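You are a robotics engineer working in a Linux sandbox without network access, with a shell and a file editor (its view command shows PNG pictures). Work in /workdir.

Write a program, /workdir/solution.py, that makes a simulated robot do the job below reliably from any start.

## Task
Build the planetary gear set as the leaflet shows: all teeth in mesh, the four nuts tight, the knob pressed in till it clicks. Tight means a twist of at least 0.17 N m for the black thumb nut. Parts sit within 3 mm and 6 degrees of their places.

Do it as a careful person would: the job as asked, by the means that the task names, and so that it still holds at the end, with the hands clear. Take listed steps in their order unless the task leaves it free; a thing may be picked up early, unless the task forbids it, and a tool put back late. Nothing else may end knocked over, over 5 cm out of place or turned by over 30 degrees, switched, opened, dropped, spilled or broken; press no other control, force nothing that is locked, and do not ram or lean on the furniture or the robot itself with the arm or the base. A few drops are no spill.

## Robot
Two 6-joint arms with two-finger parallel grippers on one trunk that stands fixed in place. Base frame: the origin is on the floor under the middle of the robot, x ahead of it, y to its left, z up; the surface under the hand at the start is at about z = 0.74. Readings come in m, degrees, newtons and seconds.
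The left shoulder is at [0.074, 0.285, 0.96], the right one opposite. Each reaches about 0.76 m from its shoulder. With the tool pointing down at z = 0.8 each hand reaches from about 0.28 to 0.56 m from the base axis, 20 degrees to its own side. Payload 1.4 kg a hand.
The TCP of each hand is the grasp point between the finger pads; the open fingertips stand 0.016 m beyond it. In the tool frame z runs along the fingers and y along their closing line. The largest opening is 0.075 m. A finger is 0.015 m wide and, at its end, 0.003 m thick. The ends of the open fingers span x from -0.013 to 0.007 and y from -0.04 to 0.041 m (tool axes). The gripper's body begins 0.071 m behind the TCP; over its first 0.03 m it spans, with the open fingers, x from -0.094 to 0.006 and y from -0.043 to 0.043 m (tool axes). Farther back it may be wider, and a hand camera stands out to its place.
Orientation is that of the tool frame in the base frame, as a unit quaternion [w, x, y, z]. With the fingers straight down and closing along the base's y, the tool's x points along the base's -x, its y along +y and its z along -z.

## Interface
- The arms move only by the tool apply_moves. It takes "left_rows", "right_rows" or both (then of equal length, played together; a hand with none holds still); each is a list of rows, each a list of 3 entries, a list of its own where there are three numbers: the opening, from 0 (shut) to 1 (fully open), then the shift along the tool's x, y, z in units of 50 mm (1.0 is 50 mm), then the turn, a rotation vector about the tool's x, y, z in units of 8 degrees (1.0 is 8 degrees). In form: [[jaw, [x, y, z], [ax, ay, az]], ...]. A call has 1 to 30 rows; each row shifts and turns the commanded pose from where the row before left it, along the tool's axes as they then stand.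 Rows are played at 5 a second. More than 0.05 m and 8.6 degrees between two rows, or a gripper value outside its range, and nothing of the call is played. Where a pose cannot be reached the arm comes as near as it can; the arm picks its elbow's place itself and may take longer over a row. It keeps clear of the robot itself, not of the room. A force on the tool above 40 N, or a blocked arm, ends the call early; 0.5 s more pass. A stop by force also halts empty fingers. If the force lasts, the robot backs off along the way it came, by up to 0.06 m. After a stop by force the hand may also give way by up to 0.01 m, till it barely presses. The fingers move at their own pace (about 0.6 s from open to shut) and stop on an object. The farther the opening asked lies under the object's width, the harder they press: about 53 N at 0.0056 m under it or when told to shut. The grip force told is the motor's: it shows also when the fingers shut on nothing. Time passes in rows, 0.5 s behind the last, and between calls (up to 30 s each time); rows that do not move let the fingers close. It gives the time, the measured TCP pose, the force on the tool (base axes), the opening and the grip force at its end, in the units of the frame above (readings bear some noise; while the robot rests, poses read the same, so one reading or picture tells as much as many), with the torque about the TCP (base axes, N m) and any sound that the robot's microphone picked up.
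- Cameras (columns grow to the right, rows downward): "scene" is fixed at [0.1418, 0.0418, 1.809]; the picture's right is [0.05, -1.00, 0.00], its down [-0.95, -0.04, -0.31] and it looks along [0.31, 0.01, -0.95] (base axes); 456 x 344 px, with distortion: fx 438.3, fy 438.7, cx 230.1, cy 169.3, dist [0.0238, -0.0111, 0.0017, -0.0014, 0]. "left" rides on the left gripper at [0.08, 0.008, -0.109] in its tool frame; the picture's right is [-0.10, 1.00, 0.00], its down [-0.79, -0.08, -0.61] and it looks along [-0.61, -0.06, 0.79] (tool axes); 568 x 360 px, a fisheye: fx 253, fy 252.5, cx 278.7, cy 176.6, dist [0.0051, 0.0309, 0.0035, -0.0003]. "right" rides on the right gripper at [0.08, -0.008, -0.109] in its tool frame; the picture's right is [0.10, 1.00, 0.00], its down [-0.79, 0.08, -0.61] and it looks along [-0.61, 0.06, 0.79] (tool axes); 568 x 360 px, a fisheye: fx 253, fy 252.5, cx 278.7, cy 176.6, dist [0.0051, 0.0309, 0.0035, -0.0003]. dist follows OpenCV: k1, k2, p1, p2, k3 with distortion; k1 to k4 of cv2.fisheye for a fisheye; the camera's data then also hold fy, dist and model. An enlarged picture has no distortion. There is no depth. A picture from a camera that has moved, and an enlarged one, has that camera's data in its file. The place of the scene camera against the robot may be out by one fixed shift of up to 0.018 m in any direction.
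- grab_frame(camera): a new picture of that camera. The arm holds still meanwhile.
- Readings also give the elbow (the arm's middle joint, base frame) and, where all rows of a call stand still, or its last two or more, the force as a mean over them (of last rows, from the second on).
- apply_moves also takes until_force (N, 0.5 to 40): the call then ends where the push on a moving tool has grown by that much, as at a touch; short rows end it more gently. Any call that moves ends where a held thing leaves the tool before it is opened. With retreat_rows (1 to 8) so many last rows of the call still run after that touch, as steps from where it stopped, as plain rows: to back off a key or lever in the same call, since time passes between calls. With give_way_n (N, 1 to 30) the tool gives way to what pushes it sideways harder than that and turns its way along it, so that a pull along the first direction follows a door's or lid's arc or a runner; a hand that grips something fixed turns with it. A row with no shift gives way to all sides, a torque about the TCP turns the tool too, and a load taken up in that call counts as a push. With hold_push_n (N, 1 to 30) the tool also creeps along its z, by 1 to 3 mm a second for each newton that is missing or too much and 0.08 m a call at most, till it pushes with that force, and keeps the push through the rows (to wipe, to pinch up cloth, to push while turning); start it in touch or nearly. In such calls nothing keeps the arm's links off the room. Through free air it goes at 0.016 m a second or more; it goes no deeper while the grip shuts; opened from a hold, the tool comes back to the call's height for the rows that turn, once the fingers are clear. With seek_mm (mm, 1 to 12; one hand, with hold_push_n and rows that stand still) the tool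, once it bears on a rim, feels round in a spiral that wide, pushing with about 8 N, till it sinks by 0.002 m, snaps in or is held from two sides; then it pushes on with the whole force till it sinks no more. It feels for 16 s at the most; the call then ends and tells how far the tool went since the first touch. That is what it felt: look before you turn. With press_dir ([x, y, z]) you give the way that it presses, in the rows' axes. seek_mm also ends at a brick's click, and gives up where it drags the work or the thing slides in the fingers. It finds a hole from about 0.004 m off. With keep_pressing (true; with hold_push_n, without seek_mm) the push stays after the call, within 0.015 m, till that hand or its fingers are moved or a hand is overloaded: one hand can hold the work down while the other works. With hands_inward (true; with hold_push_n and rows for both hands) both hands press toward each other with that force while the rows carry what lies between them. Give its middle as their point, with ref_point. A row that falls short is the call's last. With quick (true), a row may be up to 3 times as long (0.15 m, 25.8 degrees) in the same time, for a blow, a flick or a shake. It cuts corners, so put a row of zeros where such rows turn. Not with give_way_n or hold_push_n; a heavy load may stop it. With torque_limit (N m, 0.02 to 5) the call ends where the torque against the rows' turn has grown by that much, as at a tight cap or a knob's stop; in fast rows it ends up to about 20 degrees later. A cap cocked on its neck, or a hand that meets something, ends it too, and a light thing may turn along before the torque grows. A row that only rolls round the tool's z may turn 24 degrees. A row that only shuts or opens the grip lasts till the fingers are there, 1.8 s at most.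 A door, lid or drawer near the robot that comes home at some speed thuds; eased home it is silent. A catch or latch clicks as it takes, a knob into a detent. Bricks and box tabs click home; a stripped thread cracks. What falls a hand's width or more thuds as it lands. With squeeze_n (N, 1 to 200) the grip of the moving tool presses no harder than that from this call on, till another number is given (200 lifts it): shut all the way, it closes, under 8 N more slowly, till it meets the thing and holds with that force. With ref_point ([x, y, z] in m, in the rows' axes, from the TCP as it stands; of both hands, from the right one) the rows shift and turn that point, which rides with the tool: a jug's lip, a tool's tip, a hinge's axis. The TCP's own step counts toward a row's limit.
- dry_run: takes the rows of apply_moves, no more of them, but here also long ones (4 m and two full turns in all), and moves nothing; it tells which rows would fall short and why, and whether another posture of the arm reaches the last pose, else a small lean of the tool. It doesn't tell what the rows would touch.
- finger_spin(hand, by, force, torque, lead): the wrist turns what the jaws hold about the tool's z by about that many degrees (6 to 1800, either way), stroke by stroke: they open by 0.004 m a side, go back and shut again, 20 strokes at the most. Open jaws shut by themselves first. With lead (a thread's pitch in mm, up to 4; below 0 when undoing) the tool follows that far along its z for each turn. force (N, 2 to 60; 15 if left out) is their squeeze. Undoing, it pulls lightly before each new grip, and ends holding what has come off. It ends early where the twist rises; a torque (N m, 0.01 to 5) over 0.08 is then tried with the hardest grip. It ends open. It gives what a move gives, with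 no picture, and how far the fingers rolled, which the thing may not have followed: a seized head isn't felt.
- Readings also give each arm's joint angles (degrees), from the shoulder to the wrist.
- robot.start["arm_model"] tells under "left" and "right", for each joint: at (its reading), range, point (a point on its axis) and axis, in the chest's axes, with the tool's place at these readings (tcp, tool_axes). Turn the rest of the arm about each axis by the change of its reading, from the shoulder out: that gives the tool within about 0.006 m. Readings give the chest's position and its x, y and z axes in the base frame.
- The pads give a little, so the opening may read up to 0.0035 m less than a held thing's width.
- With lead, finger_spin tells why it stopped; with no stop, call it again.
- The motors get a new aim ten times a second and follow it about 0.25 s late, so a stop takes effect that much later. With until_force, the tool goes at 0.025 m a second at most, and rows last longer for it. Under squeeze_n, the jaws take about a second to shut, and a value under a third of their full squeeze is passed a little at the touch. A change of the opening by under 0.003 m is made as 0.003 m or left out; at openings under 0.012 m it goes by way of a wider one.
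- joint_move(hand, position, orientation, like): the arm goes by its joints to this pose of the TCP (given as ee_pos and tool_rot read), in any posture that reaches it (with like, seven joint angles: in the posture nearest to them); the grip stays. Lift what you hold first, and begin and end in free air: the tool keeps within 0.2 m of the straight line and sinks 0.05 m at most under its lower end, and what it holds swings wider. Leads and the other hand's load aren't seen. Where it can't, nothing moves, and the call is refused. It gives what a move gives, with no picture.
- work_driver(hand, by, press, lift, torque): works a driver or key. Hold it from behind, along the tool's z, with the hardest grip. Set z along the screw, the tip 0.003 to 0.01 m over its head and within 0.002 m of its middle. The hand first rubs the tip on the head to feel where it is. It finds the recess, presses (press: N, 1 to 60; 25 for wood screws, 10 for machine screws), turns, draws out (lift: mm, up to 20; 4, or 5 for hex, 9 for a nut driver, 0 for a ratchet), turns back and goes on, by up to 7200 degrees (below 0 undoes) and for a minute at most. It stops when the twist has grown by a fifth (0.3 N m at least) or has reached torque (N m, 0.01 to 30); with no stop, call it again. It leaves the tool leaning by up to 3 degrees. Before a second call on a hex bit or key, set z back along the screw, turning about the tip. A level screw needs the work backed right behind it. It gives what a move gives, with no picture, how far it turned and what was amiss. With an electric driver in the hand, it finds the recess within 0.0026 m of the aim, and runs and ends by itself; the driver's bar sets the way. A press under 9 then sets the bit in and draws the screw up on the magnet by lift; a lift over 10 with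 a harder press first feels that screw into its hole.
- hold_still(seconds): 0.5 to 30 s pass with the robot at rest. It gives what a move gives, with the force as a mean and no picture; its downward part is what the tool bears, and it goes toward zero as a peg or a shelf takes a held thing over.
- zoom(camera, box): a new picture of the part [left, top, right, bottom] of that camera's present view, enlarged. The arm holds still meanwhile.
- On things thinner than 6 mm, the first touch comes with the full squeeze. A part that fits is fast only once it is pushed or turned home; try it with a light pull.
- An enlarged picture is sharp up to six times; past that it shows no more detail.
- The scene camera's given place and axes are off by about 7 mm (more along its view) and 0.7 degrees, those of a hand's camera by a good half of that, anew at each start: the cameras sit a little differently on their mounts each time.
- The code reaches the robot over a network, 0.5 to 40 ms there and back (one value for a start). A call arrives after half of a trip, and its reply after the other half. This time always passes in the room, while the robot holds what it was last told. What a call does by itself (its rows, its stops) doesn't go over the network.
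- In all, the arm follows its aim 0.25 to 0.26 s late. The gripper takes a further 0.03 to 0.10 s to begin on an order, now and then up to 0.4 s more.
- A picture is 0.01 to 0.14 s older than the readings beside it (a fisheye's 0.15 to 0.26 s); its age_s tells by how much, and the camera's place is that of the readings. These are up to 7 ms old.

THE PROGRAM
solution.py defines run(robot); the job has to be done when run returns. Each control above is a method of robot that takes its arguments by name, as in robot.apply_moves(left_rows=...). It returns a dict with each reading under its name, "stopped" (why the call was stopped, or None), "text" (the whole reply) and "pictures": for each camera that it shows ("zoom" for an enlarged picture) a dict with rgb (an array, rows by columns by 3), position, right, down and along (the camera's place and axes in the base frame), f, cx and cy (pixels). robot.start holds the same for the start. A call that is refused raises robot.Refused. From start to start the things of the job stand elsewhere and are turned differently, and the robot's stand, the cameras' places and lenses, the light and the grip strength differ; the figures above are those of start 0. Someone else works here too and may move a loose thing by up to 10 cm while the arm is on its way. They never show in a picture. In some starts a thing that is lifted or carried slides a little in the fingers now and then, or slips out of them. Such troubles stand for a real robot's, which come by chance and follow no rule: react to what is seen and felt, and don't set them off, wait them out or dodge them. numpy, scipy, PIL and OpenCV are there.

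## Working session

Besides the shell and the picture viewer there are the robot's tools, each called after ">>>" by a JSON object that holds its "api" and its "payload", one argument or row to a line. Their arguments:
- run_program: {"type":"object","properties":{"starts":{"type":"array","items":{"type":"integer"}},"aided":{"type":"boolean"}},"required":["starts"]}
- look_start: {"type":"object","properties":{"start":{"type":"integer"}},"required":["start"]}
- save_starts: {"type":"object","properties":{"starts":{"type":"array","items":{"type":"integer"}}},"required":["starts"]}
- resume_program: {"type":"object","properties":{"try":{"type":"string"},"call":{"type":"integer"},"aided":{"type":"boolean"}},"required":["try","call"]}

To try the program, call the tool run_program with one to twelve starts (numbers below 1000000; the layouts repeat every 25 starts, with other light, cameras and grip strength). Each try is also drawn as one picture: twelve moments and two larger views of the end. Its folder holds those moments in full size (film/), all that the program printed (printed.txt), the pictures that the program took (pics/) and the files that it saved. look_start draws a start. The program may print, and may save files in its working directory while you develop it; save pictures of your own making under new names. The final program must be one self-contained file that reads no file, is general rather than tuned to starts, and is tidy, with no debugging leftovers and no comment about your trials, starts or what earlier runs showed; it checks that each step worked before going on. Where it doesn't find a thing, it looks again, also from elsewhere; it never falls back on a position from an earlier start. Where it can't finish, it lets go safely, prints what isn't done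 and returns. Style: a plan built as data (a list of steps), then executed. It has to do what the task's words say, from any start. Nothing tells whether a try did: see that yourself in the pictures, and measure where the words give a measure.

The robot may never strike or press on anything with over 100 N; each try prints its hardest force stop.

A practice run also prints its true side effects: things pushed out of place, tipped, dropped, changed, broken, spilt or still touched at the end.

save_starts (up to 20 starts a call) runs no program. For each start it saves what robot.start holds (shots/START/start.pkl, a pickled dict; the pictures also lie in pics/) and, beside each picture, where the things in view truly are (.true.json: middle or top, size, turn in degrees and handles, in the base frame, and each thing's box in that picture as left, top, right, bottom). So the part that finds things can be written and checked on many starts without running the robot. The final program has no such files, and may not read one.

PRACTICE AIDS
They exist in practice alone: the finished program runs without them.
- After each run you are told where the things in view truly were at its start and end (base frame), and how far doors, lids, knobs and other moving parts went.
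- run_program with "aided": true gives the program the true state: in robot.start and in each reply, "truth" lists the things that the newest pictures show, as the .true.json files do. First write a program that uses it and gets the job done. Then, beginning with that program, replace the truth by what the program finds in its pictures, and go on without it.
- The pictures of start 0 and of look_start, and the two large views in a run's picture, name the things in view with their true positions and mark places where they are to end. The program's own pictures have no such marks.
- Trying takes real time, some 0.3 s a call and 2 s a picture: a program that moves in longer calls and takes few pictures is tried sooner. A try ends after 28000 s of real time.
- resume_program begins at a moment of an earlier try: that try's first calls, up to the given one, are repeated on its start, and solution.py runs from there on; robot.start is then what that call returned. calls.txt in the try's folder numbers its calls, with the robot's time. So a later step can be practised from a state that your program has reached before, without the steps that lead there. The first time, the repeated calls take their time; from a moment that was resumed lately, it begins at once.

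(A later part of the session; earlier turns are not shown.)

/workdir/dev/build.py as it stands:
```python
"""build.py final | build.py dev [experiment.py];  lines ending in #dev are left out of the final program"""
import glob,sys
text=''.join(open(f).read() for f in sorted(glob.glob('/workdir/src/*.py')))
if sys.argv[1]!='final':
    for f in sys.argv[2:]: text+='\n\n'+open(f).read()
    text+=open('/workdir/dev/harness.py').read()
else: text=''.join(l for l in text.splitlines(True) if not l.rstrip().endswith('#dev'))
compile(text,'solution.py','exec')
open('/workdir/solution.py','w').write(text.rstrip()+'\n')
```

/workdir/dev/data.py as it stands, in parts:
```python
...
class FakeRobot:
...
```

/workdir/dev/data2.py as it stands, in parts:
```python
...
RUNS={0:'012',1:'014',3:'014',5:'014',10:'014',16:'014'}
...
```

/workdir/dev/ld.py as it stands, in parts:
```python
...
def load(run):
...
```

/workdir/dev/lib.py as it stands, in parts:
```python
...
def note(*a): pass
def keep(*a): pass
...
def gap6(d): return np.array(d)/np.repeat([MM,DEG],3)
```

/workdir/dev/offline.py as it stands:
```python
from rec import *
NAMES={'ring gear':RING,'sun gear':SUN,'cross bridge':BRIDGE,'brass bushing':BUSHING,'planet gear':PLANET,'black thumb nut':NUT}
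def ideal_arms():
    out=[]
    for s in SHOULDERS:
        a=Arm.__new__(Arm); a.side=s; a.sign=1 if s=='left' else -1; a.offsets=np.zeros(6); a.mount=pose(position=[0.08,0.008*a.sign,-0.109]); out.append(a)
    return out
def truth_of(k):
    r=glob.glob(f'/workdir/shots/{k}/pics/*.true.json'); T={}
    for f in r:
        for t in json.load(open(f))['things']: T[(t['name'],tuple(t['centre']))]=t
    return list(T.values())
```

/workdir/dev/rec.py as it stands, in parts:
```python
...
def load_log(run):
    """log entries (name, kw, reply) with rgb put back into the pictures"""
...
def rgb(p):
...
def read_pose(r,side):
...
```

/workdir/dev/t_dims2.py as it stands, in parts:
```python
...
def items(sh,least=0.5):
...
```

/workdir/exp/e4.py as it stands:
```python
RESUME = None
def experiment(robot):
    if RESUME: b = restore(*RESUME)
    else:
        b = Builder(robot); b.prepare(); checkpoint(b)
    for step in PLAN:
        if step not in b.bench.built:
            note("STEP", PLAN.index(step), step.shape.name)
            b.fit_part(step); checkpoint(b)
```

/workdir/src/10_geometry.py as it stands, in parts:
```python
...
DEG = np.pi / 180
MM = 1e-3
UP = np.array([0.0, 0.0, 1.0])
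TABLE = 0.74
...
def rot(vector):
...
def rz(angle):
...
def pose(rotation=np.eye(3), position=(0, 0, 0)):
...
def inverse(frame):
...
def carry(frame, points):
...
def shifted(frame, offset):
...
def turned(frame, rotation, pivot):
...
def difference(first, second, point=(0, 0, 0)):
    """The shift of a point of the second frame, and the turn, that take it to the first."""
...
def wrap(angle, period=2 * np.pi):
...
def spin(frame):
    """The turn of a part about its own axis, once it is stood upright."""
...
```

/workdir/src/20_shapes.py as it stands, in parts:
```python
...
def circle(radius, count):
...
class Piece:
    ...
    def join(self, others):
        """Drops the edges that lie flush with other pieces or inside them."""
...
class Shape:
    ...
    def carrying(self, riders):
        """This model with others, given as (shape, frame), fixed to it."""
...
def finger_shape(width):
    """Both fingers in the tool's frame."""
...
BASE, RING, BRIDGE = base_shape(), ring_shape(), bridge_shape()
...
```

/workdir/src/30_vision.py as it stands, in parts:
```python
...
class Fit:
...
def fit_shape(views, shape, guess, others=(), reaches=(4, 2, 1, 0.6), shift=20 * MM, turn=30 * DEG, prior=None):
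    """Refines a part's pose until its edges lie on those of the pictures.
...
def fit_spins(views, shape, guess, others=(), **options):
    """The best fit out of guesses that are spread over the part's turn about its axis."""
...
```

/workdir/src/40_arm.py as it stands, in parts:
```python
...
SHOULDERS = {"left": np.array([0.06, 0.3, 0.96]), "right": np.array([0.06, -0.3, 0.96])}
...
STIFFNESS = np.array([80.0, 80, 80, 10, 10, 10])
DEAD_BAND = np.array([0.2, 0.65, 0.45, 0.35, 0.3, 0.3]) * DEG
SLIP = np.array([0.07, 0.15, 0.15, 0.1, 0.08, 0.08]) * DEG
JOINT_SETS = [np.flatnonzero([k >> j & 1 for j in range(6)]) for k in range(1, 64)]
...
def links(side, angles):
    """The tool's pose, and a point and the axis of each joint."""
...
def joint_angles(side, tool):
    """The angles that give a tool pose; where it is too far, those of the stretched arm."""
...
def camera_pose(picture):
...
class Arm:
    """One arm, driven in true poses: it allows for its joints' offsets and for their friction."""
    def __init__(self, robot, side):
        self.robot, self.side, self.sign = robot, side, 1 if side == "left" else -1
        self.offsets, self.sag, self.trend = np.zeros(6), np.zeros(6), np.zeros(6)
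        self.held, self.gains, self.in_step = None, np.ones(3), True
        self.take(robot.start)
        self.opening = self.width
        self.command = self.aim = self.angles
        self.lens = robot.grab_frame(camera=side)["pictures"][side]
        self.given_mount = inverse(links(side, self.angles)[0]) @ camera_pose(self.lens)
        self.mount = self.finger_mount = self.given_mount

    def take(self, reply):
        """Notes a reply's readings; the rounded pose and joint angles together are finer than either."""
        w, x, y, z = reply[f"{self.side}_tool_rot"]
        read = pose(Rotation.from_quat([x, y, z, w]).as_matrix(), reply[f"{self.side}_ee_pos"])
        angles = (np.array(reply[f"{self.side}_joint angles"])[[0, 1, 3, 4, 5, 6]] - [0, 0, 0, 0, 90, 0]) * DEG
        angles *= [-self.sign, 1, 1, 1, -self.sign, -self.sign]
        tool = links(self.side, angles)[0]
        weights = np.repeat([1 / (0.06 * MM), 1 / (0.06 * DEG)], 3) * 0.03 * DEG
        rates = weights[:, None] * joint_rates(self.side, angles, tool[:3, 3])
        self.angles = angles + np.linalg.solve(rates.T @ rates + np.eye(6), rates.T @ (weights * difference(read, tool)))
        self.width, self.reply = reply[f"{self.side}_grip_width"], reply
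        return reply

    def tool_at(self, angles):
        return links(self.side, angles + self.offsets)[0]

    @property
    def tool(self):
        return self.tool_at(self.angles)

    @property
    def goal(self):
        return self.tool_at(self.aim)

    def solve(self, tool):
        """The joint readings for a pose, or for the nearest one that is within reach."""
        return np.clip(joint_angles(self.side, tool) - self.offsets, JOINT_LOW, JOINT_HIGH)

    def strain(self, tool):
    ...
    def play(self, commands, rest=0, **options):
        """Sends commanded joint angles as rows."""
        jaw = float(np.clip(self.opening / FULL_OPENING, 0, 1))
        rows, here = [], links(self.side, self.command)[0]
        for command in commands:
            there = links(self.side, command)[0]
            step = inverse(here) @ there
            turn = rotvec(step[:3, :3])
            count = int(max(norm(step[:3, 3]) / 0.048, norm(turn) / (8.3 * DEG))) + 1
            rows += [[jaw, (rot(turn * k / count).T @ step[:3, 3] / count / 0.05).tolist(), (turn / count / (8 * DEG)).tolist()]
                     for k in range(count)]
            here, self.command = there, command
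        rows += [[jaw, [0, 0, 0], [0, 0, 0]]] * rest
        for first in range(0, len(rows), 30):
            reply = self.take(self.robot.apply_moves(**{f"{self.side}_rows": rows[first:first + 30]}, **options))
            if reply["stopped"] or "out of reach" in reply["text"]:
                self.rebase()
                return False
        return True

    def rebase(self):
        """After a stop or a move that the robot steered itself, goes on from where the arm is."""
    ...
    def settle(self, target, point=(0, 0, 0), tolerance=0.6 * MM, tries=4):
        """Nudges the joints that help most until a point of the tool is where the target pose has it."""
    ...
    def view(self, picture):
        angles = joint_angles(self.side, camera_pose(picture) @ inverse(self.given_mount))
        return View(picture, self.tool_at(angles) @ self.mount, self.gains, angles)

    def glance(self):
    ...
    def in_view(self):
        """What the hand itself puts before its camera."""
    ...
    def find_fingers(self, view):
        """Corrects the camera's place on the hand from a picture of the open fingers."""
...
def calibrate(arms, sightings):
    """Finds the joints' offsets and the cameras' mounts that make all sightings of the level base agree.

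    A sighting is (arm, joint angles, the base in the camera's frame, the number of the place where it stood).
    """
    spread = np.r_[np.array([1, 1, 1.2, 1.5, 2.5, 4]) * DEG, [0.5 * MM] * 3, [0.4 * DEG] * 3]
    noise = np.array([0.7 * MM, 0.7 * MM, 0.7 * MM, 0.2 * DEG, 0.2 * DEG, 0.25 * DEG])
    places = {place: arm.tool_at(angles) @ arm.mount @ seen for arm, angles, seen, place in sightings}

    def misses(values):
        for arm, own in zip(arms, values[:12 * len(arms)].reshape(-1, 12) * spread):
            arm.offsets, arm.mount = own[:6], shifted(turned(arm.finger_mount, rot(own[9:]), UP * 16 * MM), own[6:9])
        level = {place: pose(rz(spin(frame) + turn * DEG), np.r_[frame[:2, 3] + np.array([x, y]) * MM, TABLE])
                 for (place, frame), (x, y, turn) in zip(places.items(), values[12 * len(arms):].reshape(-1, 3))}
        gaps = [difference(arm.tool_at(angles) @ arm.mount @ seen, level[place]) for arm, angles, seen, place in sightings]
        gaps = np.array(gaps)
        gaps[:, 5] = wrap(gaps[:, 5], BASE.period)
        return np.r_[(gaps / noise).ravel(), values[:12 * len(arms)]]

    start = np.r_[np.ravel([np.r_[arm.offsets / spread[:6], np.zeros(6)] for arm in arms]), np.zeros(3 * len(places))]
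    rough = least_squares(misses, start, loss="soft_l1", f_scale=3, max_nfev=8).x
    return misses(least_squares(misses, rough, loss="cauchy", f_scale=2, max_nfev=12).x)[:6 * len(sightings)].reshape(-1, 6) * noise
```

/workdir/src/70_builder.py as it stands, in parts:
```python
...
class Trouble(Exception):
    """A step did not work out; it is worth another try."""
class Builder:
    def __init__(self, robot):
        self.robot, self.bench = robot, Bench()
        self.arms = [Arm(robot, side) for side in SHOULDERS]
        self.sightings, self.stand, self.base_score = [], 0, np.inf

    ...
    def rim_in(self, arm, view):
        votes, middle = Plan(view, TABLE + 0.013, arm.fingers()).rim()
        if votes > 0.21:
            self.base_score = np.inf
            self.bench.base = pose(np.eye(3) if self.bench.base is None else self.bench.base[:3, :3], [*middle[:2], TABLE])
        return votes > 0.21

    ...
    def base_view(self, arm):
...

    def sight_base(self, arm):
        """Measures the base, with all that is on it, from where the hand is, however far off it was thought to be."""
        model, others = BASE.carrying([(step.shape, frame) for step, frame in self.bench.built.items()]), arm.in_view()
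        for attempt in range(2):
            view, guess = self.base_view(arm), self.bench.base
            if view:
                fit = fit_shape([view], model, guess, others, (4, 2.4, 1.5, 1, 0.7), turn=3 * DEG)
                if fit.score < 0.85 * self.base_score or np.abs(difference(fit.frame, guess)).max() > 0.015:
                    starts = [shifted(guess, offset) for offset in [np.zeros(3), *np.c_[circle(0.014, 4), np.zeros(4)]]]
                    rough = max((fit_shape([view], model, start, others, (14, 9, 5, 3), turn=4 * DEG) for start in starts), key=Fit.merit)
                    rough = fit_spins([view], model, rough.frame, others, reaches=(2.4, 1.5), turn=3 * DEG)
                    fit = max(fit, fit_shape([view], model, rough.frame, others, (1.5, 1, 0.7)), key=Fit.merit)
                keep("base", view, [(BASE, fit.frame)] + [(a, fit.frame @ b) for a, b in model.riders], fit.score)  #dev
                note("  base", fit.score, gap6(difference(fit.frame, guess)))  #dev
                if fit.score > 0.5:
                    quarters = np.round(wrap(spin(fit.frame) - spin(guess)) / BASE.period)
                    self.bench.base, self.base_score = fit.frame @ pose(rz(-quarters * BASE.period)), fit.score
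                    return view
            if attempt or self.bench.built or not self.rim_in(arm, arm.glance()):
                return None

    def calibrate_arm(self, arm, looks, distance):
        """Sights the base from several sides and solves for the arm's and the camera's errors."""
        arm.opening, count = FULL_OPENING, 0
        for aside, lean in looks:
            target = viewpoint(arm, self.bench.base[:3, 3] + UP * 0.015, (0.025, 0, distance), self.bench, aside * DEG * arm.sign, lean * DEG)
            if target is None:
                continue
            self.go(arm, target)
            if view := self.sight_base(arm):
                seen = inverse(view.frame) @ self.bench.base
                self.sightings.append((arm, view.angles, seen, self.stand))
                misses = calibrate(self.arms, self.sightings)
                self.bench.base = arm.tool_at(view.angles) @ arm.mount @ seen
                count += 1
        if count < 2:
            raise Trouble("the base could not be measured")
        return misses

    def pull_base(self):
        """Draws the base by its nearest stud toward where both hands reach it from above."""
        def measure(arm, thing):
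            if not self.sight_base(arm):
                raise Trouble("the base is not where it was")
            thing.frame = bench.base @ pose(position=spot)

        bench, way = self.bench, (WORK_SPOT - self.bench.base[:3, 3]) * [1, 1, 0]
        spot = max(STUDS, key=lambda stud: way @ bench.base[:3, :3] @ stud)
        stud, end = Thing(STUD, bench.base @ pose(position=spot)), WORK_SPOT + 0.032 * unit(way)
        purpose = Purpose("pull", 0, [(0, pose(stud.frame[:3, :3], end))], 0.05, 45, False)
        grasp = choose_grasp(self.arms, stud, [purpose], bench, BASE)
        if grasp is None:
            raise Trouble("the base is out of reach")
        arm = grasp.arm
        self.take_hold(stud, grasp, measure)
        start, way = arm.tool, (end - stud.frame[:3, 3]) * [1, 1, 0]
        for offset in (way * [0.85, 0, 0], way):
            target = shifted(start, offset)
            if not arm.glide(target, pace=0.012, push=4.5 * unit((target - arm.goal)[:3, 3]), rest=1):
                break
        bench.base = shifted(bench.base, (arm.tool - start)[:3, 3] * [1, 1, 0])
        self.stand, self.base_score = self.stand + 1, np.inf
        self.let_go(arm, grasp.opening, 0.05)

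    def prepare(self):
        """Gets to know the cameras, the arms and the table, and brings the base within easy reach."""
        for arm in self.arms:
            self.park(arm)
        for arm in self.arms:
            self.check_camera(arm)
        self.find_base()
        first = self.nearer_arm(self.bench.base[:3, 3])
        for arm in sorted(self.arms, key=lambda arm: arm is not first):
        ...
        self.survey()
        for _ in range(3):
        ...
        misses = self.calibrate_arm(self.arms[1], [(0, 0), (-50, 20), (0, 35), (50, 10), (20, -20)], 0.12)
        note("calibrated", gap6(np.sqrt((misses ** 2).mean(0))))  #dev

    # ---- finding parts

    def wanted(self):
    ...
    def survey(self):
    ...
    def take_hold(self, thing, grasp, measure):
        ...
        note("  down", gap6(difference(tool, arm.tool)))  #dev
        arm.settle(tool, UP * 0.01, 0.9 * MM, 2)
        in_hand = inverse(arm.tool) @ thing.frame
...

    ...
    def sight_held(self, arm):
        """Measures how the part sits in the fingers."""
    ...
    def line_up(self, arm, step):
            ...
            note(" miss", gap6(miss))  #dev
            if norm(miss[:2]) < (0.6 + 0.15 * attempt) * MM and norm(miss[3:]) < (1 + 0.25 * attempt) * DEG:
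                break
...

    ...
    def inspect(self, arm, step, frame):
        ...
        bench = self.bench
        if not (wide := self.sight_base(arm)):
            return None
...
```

View /workdir/tmp/m.png

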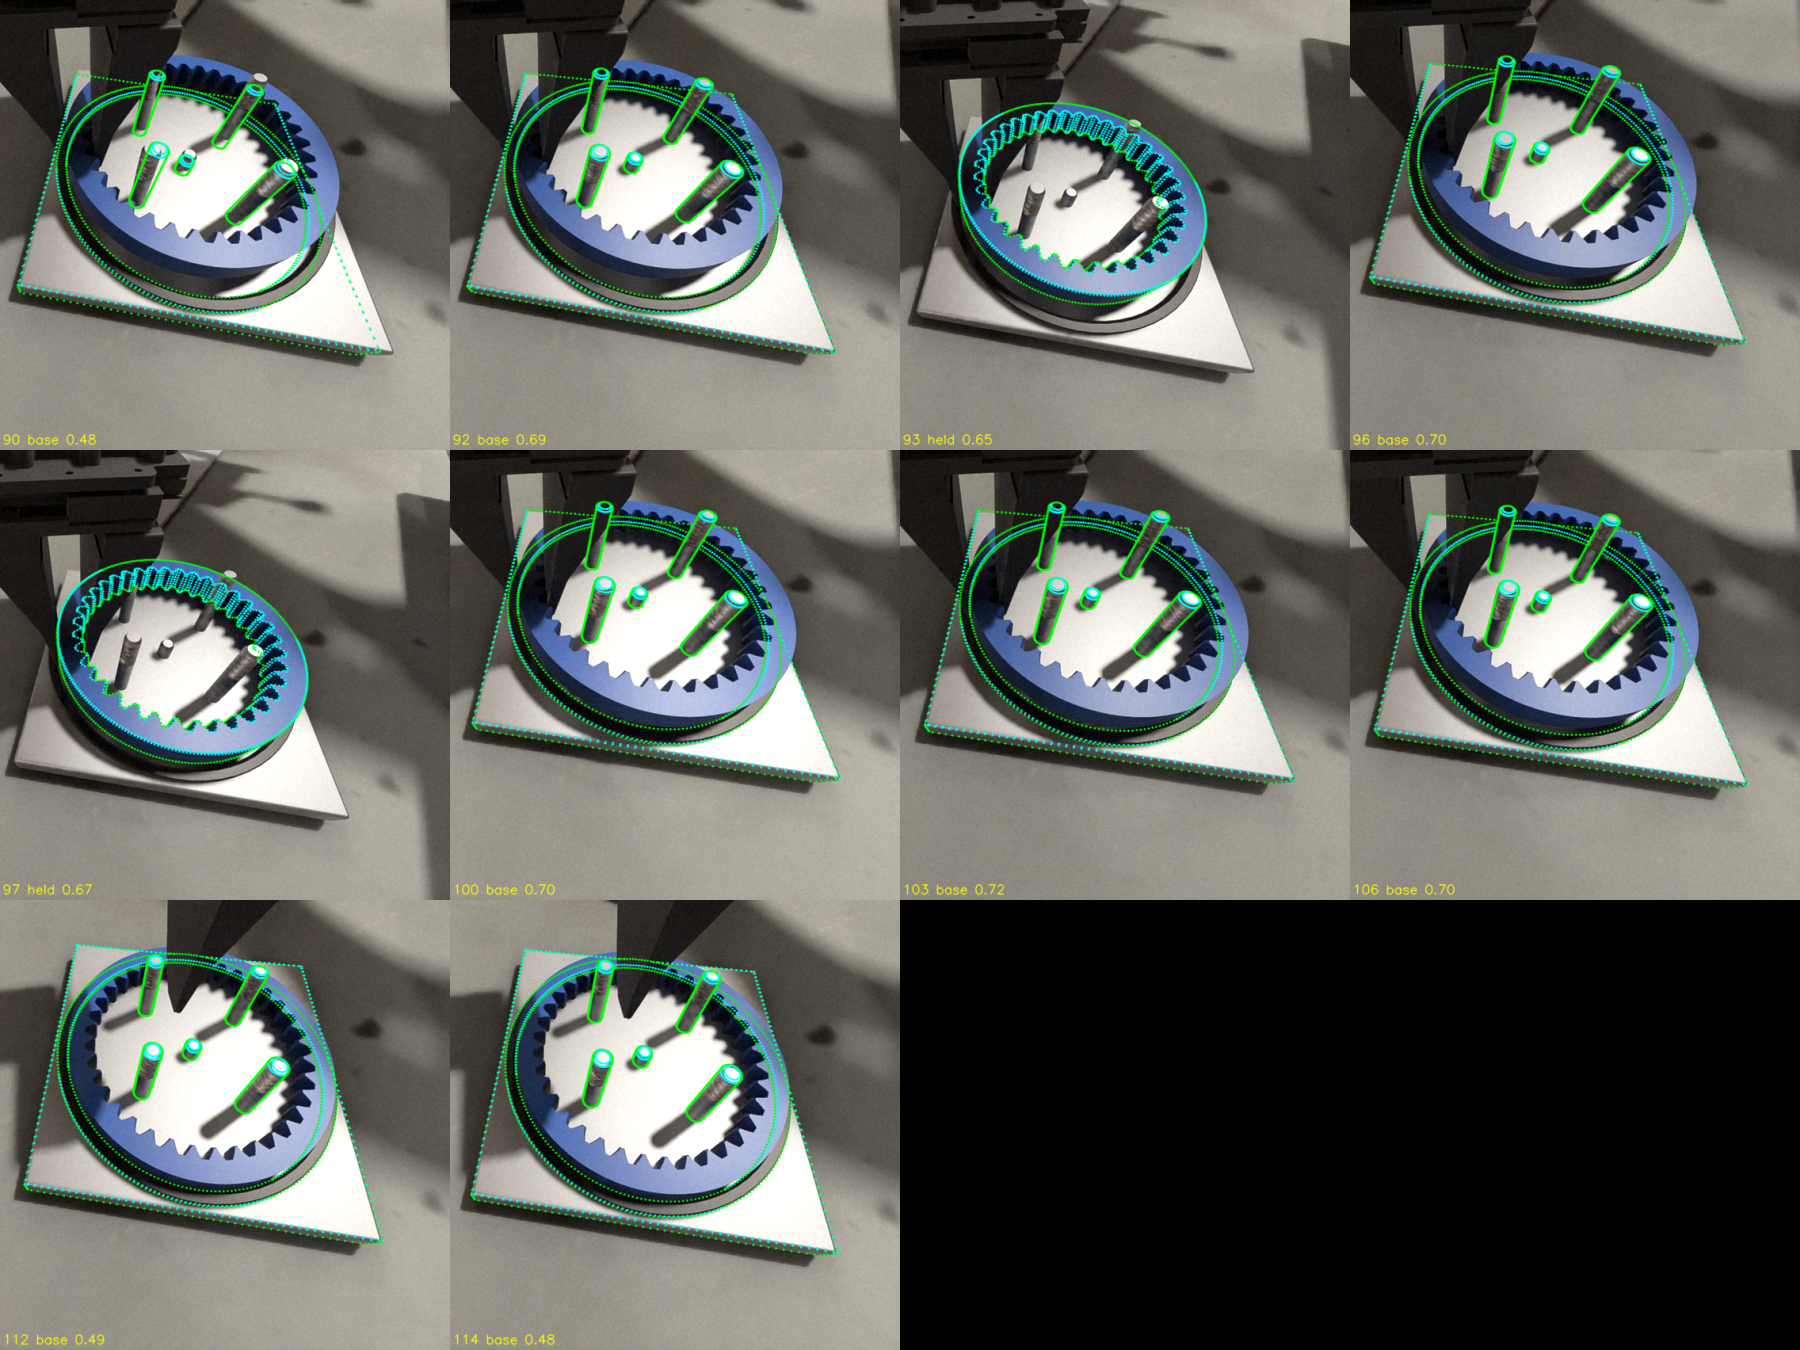

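```bash
cd /workdir/dev && export OMP_NUM_THREADS=1 OPENBLAS_NUM_THREADS=1 && cat > t_backlash.py <<'E'
from data2 import *
def directions(log):
    """for each log index, side -> direction state of each joint from the commanded path"""
    C={s:read_pose(log[0][2],s) for s in SHOULDERS}; q={s:joint_angles(s,C[s]) for s in C}; st={s:np.zeros(6) for s in C}; out=[]
    for name,kw,r in log:
        for s in C:
            if name=='joint_move' and kw['hand']==s:
                w,x,y,z=kw['orientation']; C[s]=pose(Rotation.from_quat([x,y,z,w]).as_matrix(),kw['position'])
            for j,p,t in kw.get(s+'_rows',[]):
                C[s]=C[s]@pose(rot(np.array(t)*8*DEG),np.array(p)*0.05); n=joint_angles(s,C[s]); st[s]=np.clip(st[s]+(n-q[s])/(DEAD_BAND+0.2*DEG),-1,1); q[s]=n
        out.append({s:st[s].copy() for s in st})
    return out
if __name__=='__main__':
  ALL={}
  for k in RUNS:
    d=f'/workdir/runs/{RUNS[k]}_start{k}'; log=load_log(d); truth,data,cal,b0,b1=pickle.load(open(d+'/tags2.pkl','rb')); dirs=directions(log)
    arms={s:Arm(FakeRobot(log),s) for s in SHOULDERS}
    for s,a in arms.items(): a.offsets,a.mount,a.gains=cal[s]
    g=[i for i,e in enumerate(log) if e[1].get('squeeze_n')][0]; first=min(t[3] for t in data if t[0]!='survey'); S=[]
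    zs=[(i,e) for i,e in enumerate(log) if e[0]=='zoom' and i<first]
    for s,a in arms.items():
        e=[e for i,e in zs if e[1]['camera']==s][0]; a.width=0.075; keepm=a.mount; a.mount=a.given_mount; a.find_fingers(a.view(rgb(e[2]['pictures']['zoom']))); a.mount=keepm
    for i,(n,kw,r) in zs[2:]:
        a=arms[kw['camera']]; v=a.view(rgb(r['pictures']['zoom'])); oth=[(finger_shape(0.075),a.tool_at(v.angles))]
        f=fit_shape([v],BASE,b1 if i>g else b0,oth,(5,3,2,1,0.6))
        if f.score>0.7: S.append((a.side,v.angles,inverse(v.frame)@f.frame,int(i>g),dirs[i][a.side]))
    ALL[k]=S,{s:(a.offsets,a.finger_mount) for s,a in arms.items()}
  pickle.dump(ALL,open('/workdir/tmp/sight.pkl','wb'))
E
python t_backlash.py && cat > t_backlash2.py <<'E'
from rec import *
ALL=pickle.load(open('/workdir/tmp/sight.pkl','rb'))
spread=np.r_[np.array([1,1,1.2,1.5,2.5,4])*DEG,[0.5*MM]*3,[0.4*DEG]*3]; noise=np.array([0.5*MM,0.5*MM,0.5*MM,0.12*DEG,0.12*DEG,0.15*DEG])
def grav(side,q):
    T,p,ax=links(side,q); cs=[(p[1]+p[2])/2,(p[2]+p[3])/2,p[4],carry(T,[-0.04,0,-0.1])]; ms=[1.4,1.0,0.5,0.7]; last=[1,2,3,5]
    return np.array([sum(m*9.81*(np.cross(c-p[j],-UP)@ax[j]) for c,m,l in zip(cs,ms,last) if l>=j) for j in range(6)])
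for model in ('none','dir','dir+grav'):
  print(model); allm=[]
  for k,(S,cal) in ALL.items():
    sides=list(cal); G=[grav(s,q+cal[s][0]) for s,q,*_ in S]
    def cam(v,i):
        s,q,seen,pl,dr=S[i]; o=v[sides.index(s)*12:][:12]*spread; e=v[30+12*sides.index(s):][:12]
        q=q+o[:6]+(-dr*e[:6]*0.15*DEG if model!='none' else 0)+(G[i]*e[6:]*np.array([0,.05,.05,.3,.3,.3])*DEG if model=='dir+grav' else 0)
        return links(s,q)[0]@shifted(turned(cal[s][1],rot(o[9:]),UP*16*MM),o[6:9])@seen
    v0=np.zeros(54); v0[:6]=cal[sides[0]][0]/spread[:6]; v0[12:18]=cal[sides[1]][0]/spread[:6]; P={S[i][3]:cam(v0,i) for i in range(len(S))}
    def res(v):
        g=np.array([difference(cam(v,i),pose(rz(spin(P[e[3]])+v[26+3*e[3]]*DEG),[*(P[e[3]][:2,3]+v[24+3*e[3]:26+3*e[3]]*MM),TABLE])) for i,e in enumerate(S)]); g[:,5]=wrap(g[:,5],np.pi/2)
        return np.r_[(g/noise).ravel(),v[:24],v[30:]]
    x=least_squares(res,v0,loss='soft_l1',f_scale=2,max_nfev=15).x; m=res(x)[:6*len(S)].reshape(-1,6)*noise; allm.append(m)
    if model!='none': print(k,(x[30:36]*.15).round(2),(x[42:48]*.15).round(2),*([(x[37:42]).round(1),(x[49:54]).round(1)] if model!='dir' else []))
  print('  rms',gap6(np.sqrt((np.vstack(allm)**2).mean(0))).round(2))
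E
python t_backlash2.py
```

```text
none
  rms [0.73 1.02 0.71 0.14 0.15 0.23]
dir
0 [0.13 0.06 0.04 0.09 0.08 0.14] [ 0.13  0.05 -0.    0.03  0.1   0.19]
1 [ 0.11  0.07  0.04  0.03  0.03 -0.04] [0.07 0.09 0.07 0.07 0.18 0.13]
3 [ 0.15 -0.03 -0.05  0.02  0.13  0.05] [ 0.12  0.02 -0.06  0.03  0.07  0.13]
5 [ 0.11 -0.03 -0.09 -0.01  0.08 -0.06] [ 0.09 -0.03  0.01  0.15  0.04  0.14]
10 [ 0.12  0.02 -0.04 -0.02  0.05 -0.02] [0.11 0.   0.03 0.12 0.09 0.13]
16 [ 0.1   0.02 -0.    0.06 -0.01  0.01] [0.09 0.1  0.12 0.11 0.1  0.  ]
  rms [0.44 0.53 0.56 0.13 0.14 0.2 ]
dir+grav
0 [0.13 0.06 0.02 0.09 0.08 0.13] [ 0.13  0.04 -0.01  0.03  0.1   0.19] [ 0.2 -0.1 -0.6  0.8 -0. ] [-0.4 -0.  -0.1  0.7 -0. ]
1 [ 0.11  0.08  0.05  0.01  0.02 -0.04] [0.07 0.09 0.03 0.04 0.17 0.11] [ 0.3 -0.5  1.1  0.6 -0. ] [ 0.7  0.1  0.7  1.1 -0. ]
3 [ 0.14 -0.04 -0.06 -0.01  0.12  0.05] [ 0.12  0.03 -0.04  0.03  0.07  0.13] [-0.  -0.8  1.1 -0.  -0. ] [0.3 0.  0.7 0.5 0. ]
5 [ 0.1  -0.03 -0.08 -0.02  0.08 -0.05] [ 0.1  -0.01  0.03  0.1   0.04  0.13] [ 0.3 -0.2  1.   0.5 -0. ] [ 0.4  0.1  1.4  0.4 -0. ]
10 [ 0.11  0.02 -0.04 -0.03  0.05 -0.03] [ 0.12 -0.01  0.03  0.06  0.09  0.13] [ 0.2 -0.   0.4  0.7  0. ] [-0.3 -0.4  1.4  0.9 -0. ]
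16 [ 0.1   0.02  0.01  0.03 -0.01  0.02] [ 0.08  0.08  0.03  0.02  0.09 -0.03] [ 0.2 -0.   0.9  0.9 -0. ] [ 0.9 -0.1  1.7  0.2  0. ]
  rms [0.39 0.47 0.53 0.13 0.12 0.2 ]
```

```bash
cd /workdir/dev && export OMP_NUM_THREADS=1 OPENBLAS_NUM_THREADS=1 && cat > joints.py <<'E'
"""joints.py run first last: commanded and read joint angles"""
from rec import *
log=pickle.load(open(glob.glob(f'/workdir/runs/{sys.argv[1]}*')[0]+'/log.pkl','rb')); C={s:read_pose(log[0][2],s) for s in SHOULDERS}; prev={}
for i,(name,kw,r) in enumerate(log):
    for s in C:
        if name=='joint_move' and kw['hand']==s: w,x,y,z=kw['orientation']; C[s]=pose(Rotation.from_quat([x,y,z,w]).as_matrix(),kw['position'])
        for j,p,t in kw.get(s+'_rows',[]): C[s]=C[s]@pose(rot(np.array(t)*8*DEG),np.array(p)*0.05)
        if s+'_rows' in kw:
            c=joint_angles(s,C[s])/DEG; q=joint_angles(s,read_pose(r,s))/DEG; pc,pq=prev.get(s,(c,q)); prev[s]=c,q
            f=lambda a:' '.join(f'{x:6.2f}' for x in a)
            if int(sys.argv[2])<=i<=int(sys.argv[3]): print(i,s[0],f"{len(kw[s+'_rows']):2d}",'dc',f(c-pc),'| dq',f(q-pq),'| lag',f(c-q),'|',r[s+'_ee_pos'][2],r[s+'_grip_width'])
E
python joints.py 015_start2 77 90; python joints.py 015_start0 80 110; python fits.py 015_start2 79 200
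```

```text
77 r 18 dc -69.47 -47.95  48.53  -0.57  -0.12 -38.66 | dq -69.42 -47.82  48.42  -0.32   0.07 -38.76 | lag  -0.11   0.57  -0.36  -0.21  -0.41  -0.10 | 0.9613 0.075
78 l 13 dc   3.46  47.83 -47.87 -10.25  -0.14 -21.85 | dq   3.37  47.58 -48.37  -9.71   0.32 -21.57 | lag   0.41   0.84  -0.48  -0.01  -0.06   0.01 | 0.8682 0.075
80 l  8 dc   7.75  16.15 -10.42   4.67  -0.00   0.04 | dq   7.82  15.48 -10.19   4.15  -0.11  -0.09 | lag   0.34   1.51  -0.72   0.51   0.05   0.13 | 0.7901 0.0302
82 l  4 dc  -0.06   1.84   2.09  -3.45  -0.00   0.51 | dq   0.10   2.26   1.56  -3.01   0.21   0.12 | lag   0.17   1.09  -0.19   0.07  -0.17   0.52 | 0.7649 0.0302
83 l  2 dc  -0.00  -1.25  -0.00   0.00   0.00   0.43 | dq  -0.05  -0.01   0.24  -0.21  -0.01   0.68 | lag   0.22  -0.15  -0.43   0.29  -0.16   0.27 | 0.764 0.0302
84 l  2 dc  -0.00  -0.33  -0.00   0.28  -0.21  -0.73 | dq  -0.02  -0.48   1.33  -0.45  -0.25  -0.60 | lag   0.24   0.01  -1.75   1.02  -0.12   0.15 | 0.7628 0.0302
85 l  1 dc   0.00   0.00   0.00   0.00   0.00   0.00 | dq  -0.02   0.18  -0.52   0.42  -0.14  -0.16 | lag   0.26  -0.17  -1.23   0.60   0.02   0.31 | 0.7636 0.0141
86 l  4 dc  -0.00  -1.86  -2.51   4.02   0.00  -0.00 | dq   0.11  -0.28  -3.86   4.51  -0.01   0.12 | lag   0.15  -1.75   0.12   0.12   0.03   0.20 | 0.7829 0.0141
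87 l 30 dc -77.19 -13.96  33.08 -16.77  -0.08  25.81 | dq -77.13 -15.95  31.88 -15.98  -0.04  25.57 | lag   0.09   0.25   1.31  -0.67  -0.01   0.44 | 0.7781 0.0141
88 l  2 dc   0.00   0.00   0.00   0.00   0.00   0.00 | dq   0.00  -0.01  -0.01   0.02   0.00   0.00 | lag   0.09   0.26   1.32  -0.69  -0.01   0.44 | 0.7782 0.0141
80 l 10 dc  -4.66  38.12 -29.28  -8.94   0.03 -22.17 | dq  -4.34  37.25 -28.49  -9.54   0.24 -21.47 | lag   0.00   0.85  -0.95   0.72   0.14  -0.23 | 0.8648 0.075
82 l  8 dc   8.41   2.91  14.51 -17.00  -0.07   7.80 | dq   8.18   3.12  13.02 -15.79  -0.08   7.39 | lag   0.23   0.64   0.54  -0.50   0.15   0.19 | 0.7895 0.0302
84 l  4 dc   0.25   2.36   1.79  -4.18  -0.03  -0.01 | dq   0.42   2.49   1.81  -4.25   0.12   0.17 | lag   0.06   0.51   0.52  -0.43  -0.00   0.01 | 0.7656 0.0302
85 l  2 dc  -0.32  -1.12  -0.26   0.17   0.00  -0.53 | dq  -0.32  -0.01  -0.08   0.15  -0.15  -0.54 | lag   0.06  -0.60   0.34  -0.41   0.15   0.02 | 0.766 0.0302
86 l  2 dc  -0.00   0.23  -0.01  -0.11  -0.74   0.47 | dq   0.07   0.04  -0.04  -0.18  -0.30   0.43 | lag  -0.01  -0.41   0.37  -0.33  -0.29   0.06 | 0.7657 0.0302
87 l  1 dc   0.00   0.00   0.00   0.00   0.00   0.00 | dq  -0.05  -0.04   0.07  -0.08  -0.22  -0.04 | lag   0.03  -0.36   0.31  -0.25  -0.07   0.10 | 0.7657 0.0137
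88 l  4 dc   0.00  -3.16  -2.04   4.91   0.00   0.00 | dq   0.02  -2.28  -1.47   4.24   0.11   0.03 | lag   0.02  -1.24  -0.27   0.41  -0.18   0.07 | 0.7872 0.0137
89 l 25 dc -68.45   7.89  -9.26   3.02  -0.02  -1.76 | dq -68.22   6.23 -10.00   3.57  -0.11  -1.94 | lag  -0.21   0.42   0.47  -0.14  -0.08   0.25 | 0.7813 0.0134
94 l  2 dc   0.09  -2.51   2.66  -1.81   0.00   0.13 | dq  -0.06  -1.00   1.85  -1.50   0.12   0.18 | lag  -0.07  -1.09   1.28  -0.45  -0.20   0.20 | 0.781 0.0134
95 l  2 dc  -0.00   0.53  -0.80   1.29  -0.26   0.00 | dq   0.03  -0.02   0.11   0.57  -0.12   0.15 | lag  -0.09  -0.54   0.37   0.27  -0.35   0.05 | 0.7811 0.0134
98 l  2 dc   0.00   0.00  -0.00   0.24   0.18   0.57 | dq   0.01  -0.11   0.13   0.09   0.04   0.16 | lag  -0.10  -0.43   0.24   0.41  -0.21   0.46 | 0.7815 0.0134
99 l  2 dc  -0.00  -0.00   0.00  -0.24   0.01   0.30 | dq   0.04  -0.05   0.14  -0.07   0.01   0.77 | lag  -0.14  -0.38   0.11   0.25  -0.21  -0.01 | 0.7813 0.0134
101 l  2 dc   0.07   0.00  -0.00  -0.95   0.69  -0.00 | dq  -0.01   0.06  -0.20  -0.52   0.13  -0.02 | lag  -0.07  -0.44   0.30  -0.18   0.35   0.01 | 0.7812 0.0134
102 l  2 dc   0.00   0.00  -0.00   0.68  -0.10   0.36 | dq   0.04  -0.04   0.11   0.41   0.05   0.20 | lag  -0.10  -0.40   0.20   0.09   0.20   0.18 | 0.7814 0.0134
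104 l  2 dc   0.00  -0.00   0.00  -0.71   0.24  -0.00 | dq   0.01  -0.01  -0.02  -0.26   0.14  -0.00 | lag  -0.11  -0.39   0.21  -0.36   0.30   0.18 | 0.7814 0.0134
105 l  2 dc   0.02   0.00  -0.00   0.13  -0.02  -0.48 | dq  -0.12   0.07  -0.11   0.03  -0.00  -0.12 | lag   0.03  -0.46   0.32  -0.25   0.28  -0.18 | 0.7813 0.0134
107 l  3 dc  -0.40   1.87   0.57  -1.31  -1.12  -0.26 | dq  -0.13   0.46   0.60  -0.98  -0.59  -0.26 | lag  -0.24   0.95   0.30  -0.59  -0.26  -0.17 | 0.7756 0.0134
108 l  1 dc   0.30  -0.98  -0.25   0.57   0.32   0.14 | dq   0.24   0.05  -0.30   0.36   0.04  -0.01 | lag  -0.18  -0.08   0.34  -0.38   0.02  -0.01 | 0.7765 0.0134
109 l  2 dc   0.00   0.00   0.00   0.00   0.00   0.00 | dq  -0.11  -0.05   0.11  -0.11   0.11   0.04 | lag  -0.07  -0.03   0.23  -0.27  -0.09  -0.05 | 0.7764 0.0305
110 l  6 dc   0.00  -5.51  -4.14   8.90   0.00   0.00 | dq   0.22  -4.38  -3.87   8.65  -0.10  -0.02 | lag  -0.29  -1.16  -0.05  -0.02   0.01  -0.02 | 0.8242 0.0305
```

View /workdir/tmp/m.png

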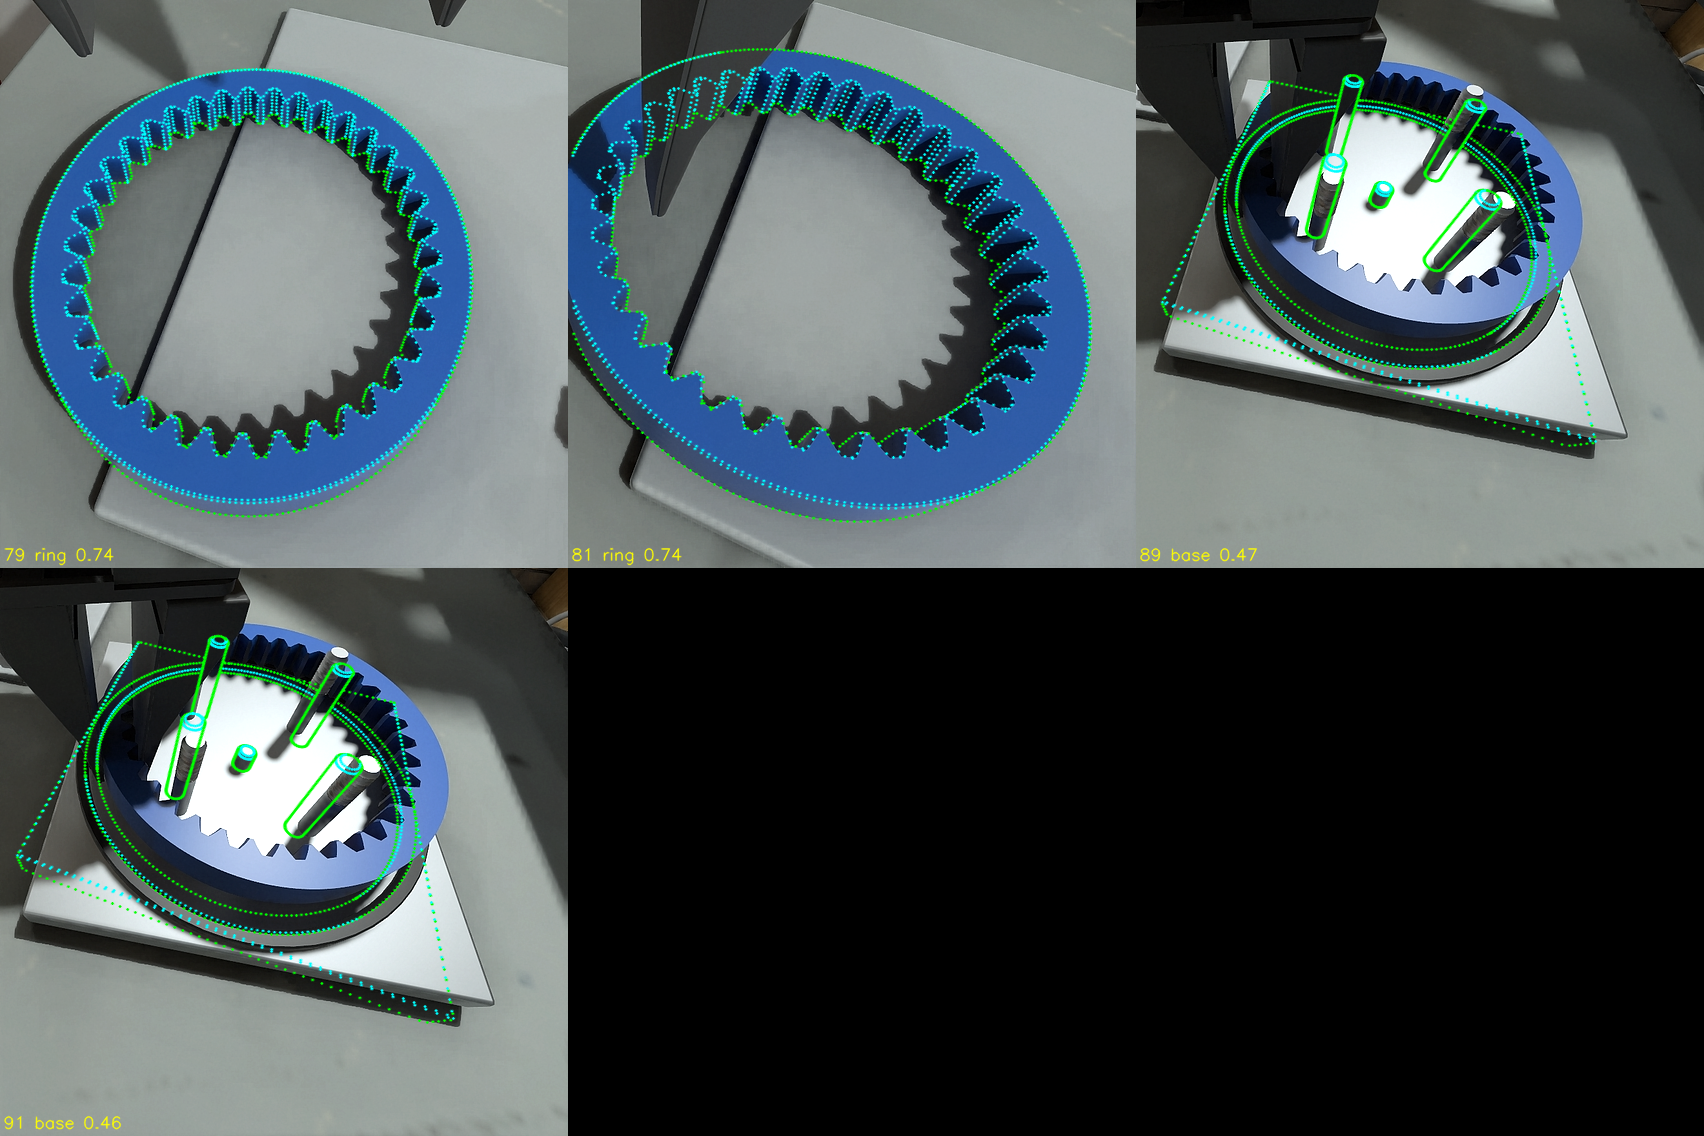

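```bash
cd /workdir/dev && export OMP_NUM_THREADS=1 OPENBLAS_NUM_THREADS=1 && python - <<'E'
from rec import *
log=pickle.load(open('/workdir/runs/015_start2/log.pkl','rb'))
for i in (82,83,84,85): 
    n,kw,r=log[i]; print(i,np.round([np.r_[a[0],a[1],a[2]] for a in kw['left_rows']],3).tolist()); print('  ',r['t'],r['left_joint angles'],r['left_contact_force'],r['left_torque'],r['stopped'],[l for l in r['text'].split('\n') if not l.startswith(('t:','left_','right_','chest'))])
# all calls: joints that moved > 0.6 deg against or without command
import glob
for d in sorted(glob.glob('/workdir/runs/01[245]_*')):
    log=pickle.load(open(d+'/log.pkl','rb')); C={s:read_pose(log[0][2],s) for s in SHOULDERS}; prev={}
    for i,(name,kw,r) in enumerate(log):
        for s in C:
            if name=='joint_move' and kw['hand']==s: w,x,y,z=kw['orientation']; C[s]=pose(Rotation.from_quat([x,y,z,w]).as_matrix(),kw['position']); prev.pop(s,0)
            for j,p,t in kw.get(s+'_rows',[]): C[s]=C[s]@pose(rot(np.array(t)*8*DEG),np.array(p)*0.05)
            if s+'_rows' in kw:
                c=joint_angles(s,C[s])/DEG; q=joint_angles(s,read_pose(r,s))/DEG; pc,pq=prev.get(s,(c,q)); prev[s]=c,q
                if np.abs(c-pc).max()<3 and (np.abs(q-pq)-np.abs(c-pc)).max()>0.6: print(d[-11:],i,s,'q',q.round(),'dc',(c-pc).round(2),'dq',(q-pq).round(2),r[s+'_grip_width'])
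E
```

```text
82 [[0.407, 0.038, 0.0, 0.198, 0.005, 0.06, 0.069], [0.407, -0.002, 0.004, 0.144, -0.0, 0.0, -0.0], [0.407, -0.002, 0.004, 0.144, -0.0, -0.0, 0.0], [0.407, 0.0, 0.0, 0.0, 0.0, 0.0, 0.0]]
   157.1 [-32.6, 66.5, 0.0, 51.3, 63.5, 88.4, -4.8] [0.6, -0.1, 0.5] [0.0, -0.02, 0.02] None ["left joints allow a turn about the tool's z of: [110.0, -120.0]"]
83 [[0.407, -0.079, 0.009, -0.195, -0.015, -0.156, 0.057], [0.407, 0.0, 0.0, 0.0, 0.0, 0.0, 0.0]]
   158.0 [-32.6, 66.4, 0.0, 51.6, 63.2, 88.4, -5.4] [0.2, 1.2, -0.2] [-0.02, 0.01, 0.01] None ["left joints allow a turn about the tool's z of: [110.0, -120.0]"]
84 [[0.407, 0.003, -0.001, -0.056, -0.027, -0.004, -0.091], [0.407, 0.0, 0.0, 0.0, 0.0, 0.0, 0.0]]
   158.9 [-32.6, 66.1, 0.0, 52.5, 63.1, 88.6, -4.8] [0.0, -0.6, -0.4] [0.02, 0.0, -0.02] None ["left joints allow a turn about the tool's z of: [110.0, -120.0]"]
85 [[0.0, 0.0, 0.0, 0.0, 0.0, 0.0, 0.0]]
   159.9 [-32.6, 66.1, 0.0, 52.4, 63.2, 88.8, -4.7] [-0.5, -1.7, 0.0] [0.0, 0.02, -0.04] None ["left joints allow a turn about the tool's z of: [110.0, -120.0]"]
014_start10 55 left q [-51.  26. 127.  -0. -11. -11.] dc [0. 0. 0. 0. 0. 0.] dq [-0.06 -0.2   0.13 -0.   -0.82  0.19] 0.0235
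014_start13 55 left q [-37.  30. 115.  26.  -3.  11.] dc [0. 0. 0. 0. 0. 0.] dq [ 0.95 -0.04 -0.42  0.31 -1.34  0.44] 0.0208
/014_start3 55 left q [-48.  41.  96.  36.  -2.  -5.] dc [0. 0. 0. 0. 0. 0.] dq [ 0.17  0.12 -0.47  1.07 -0.15 -0.2 ] 0.0235
/015_start2 84 left q [33. 66. 53. 63.  1.  5.] dc [-0.   -0.33 -0.    0.28 -0.21 -0.73] dq [-0.02 -0.48  1.33 -0.45 -0.25 -0.6 ] 0.0302
```

```bash
cd /workdir && export OMP_NUM_THREADS=1 OPENBLAS_NUM_THREADS=1 && python - <<'E'
s=open('src/40_arm.py').read()
s=s.replace('''DEAD_BAND = np.array([0.2, 0.65, 0.45, 0.35, 0.3, 0.3]) * DEG
''','''FRICTION = np.array([0.18, 0.65, 0.45, 0.35, 0.26, 0.27]) * DEG
BACKLASH = np.array([0.11, 0, 0, 0, 0.09, 0.1]) * DEG
DEAD_BAND = FRICTION + BACKLASH
''')
s=s.replace('''        self.offsets, self.sag, self.trend = np.zeros(6), np.zeros(6), np.zeros(6)
''','''        self.offsets, self.sag, self.trend, self.lag, self.slack = np.zeros((5, 6))
''')
s=s.replace('''        self.angles = angles + np.linalg.solve(''','''        self.motors = angles + np.linalg.solve(''')
s=s.replace('''    def tool_at(self, angles):''','''    @property
    def angles(self):
        return self.motors - self.slack

    def tool_at(self, angles):''')
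s=s.replace('''        rows, here = [], links(self.side, self.command)[0]
        for command in commands:
''','''        rows, here, way = [], links(self.side, self.command)[0], np.zeros(6)
        slack, motors = self.slack, self.motors
        for command in commands:
            lag, way = self.lag + command - self.command, way + np.abs(command - self.command)
            self.lag = np.clip(lag, -FRICTION, FRICTION)
            self.slack = np.clip(self.slack + lag - self.lag, -BACKLASH, BACKLASH)
''')
s=s.replace('''                self.rebase()
                return False
        return True
''','''                self.rebase()
                return False
        self.slack = np.where(way < 1.2 * DEG, np.clip(slack + self.motors - motors, -BACKLASH, BACKLASH), self.slack)
        return True
''')
s=s.replace('''camera_pose(picture) @ inverse(self.given_mount))
''','''camera_pose(picture) @ inverse(self.given_mount)) - self.slack
''')
s=s.replace("noise = np.array([0.7 * MM, 0.7 * MM, 0.7 * MM, 0.2 * DEG, 0.2 * DEG, 0.25 * DEG])","noise = np.array([0.5 * MM, 0.6 * MM, 0.6 * MM, 0.15 * DEG, 0.15 * DEG, 0.2 * DEG])")
open('src/40_arm.py','w').write(s)

s=open('src/70_builder.py').read()
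a=s.index('    def sight_base(self, arm):'); b=s.index('    def calibrate_arm(')
s=s[:a]+'''    def sight_base(self, arm, level=True, riders=()):
        """Measures the base, with all that is on it, from where the hand is. Returns the picture, or None if that failed."""
        bench, view, others = self.bench, self.base_view(arm), arm.in_view()
        if view is None:
            return None
        model = BASE.carrying([(step.shape, frame) for step, frame in bench.built.items()] + list(riders))
        guess = pose(rz(spin(bench.base)), [*bench.base[:2, 3], TABLE]) if level else bench.base
        options = dict(shift=np.array([20, 20, 1 if level else 20]) * MM, turn=np.array([0.25, 0.25, 5] if level else [4, 4, 4]) * DEG)
        fit = fit_shape([view], model, guess, others, (3, 2, 1.3, 0.8), **options)
        if fit.score < 0.68 or not level:
            starts = [shifted(guess, offset) for offset in [np.zeros(3), *np.c_[circle(0.014, 4), np.zeros(4)]]]
            rough = max((fit_shape([view], model, start, others, (14, 9, 5, 3), **options) for start in starts), key=Fit.merit)
            rough = fit_spins([view], model, rough.frame, others, reaches=(2.4, 1.5), **options)
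            fit = max(fit, fit_shape([view], model, rough.frame, others, (1.5, 1, 0.8), **options), key=Fit.merit)
        keep("base", view, [(BASE, fit.frame)] + [(a, fit.frame @ b) for a, b in model.riders], fit.score)  #dev
        note("  base", fit.score, gap6(difference(fit.frame, guess)))  #dev
        if fit.score < 0.52:
            return None
        bench.base = fit.frame @ pose(rz(-np.round(wrap(spin(fit.frame) - spin(guess)) / BASE.period) * BASE.period))
        return view

'''+s[b:]
s=s.replace('''            if view := self.sight_base(arm):
                seen''','''            if view := self.sight_base(arm, False) or self.rim_in(arm, arm.glance()) and self.sight_base(arm, False):
                seen''')
s=s.replace('self.sightings, self.stand, self.base_score = [], 0, np.inf','self.sightings, self.stand = [], 0').replace('''            self.base_score = np.inf
''','').replace('self.stand, self.base_score = self.stand + 1, np.inf','self.stand += 1')
s=s.replace('''            if not self.sight_base(arm):
                raise Trouble("the base is not where it was")
            if attempt < 2:
                self.sight_held(arm)
''','''            if attempt == 0:
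                self.sight_held(arm)
            if not self.sight_base(arm):
                raise Trouble("the base is not where it was")
''')
s=s.replace("if not (wide := self.sight_base(arm)):","if not (wide := self.sight_base(arm, riders=[(step.shape, frame)])):")
s=s.replace("(0.6 + 0.15 * attempt) * MM and","(0.7 + 0.15 * attempt) * MM and")
s=s.replace('''        note("calibrated", gap6(np.sqrt((misses ** 2).mean(0))))  #dev
''','''        note("calibrated", gap6(np.sqrt((misses ** 2).mean(0))))  #dev
        self.bench.loose = []
        self.survey()
''')
s=s.replace("arm.settle(tool, UP * 0.01, 0.9 * MM, 2)","arm.settle(tool, UP * 0.01, 0.9 * MM, 3)")
open('src/70_builder.py','w').write(s)
E
python dev/build.py dev exp/e4.py
```

```text
(no output)
```

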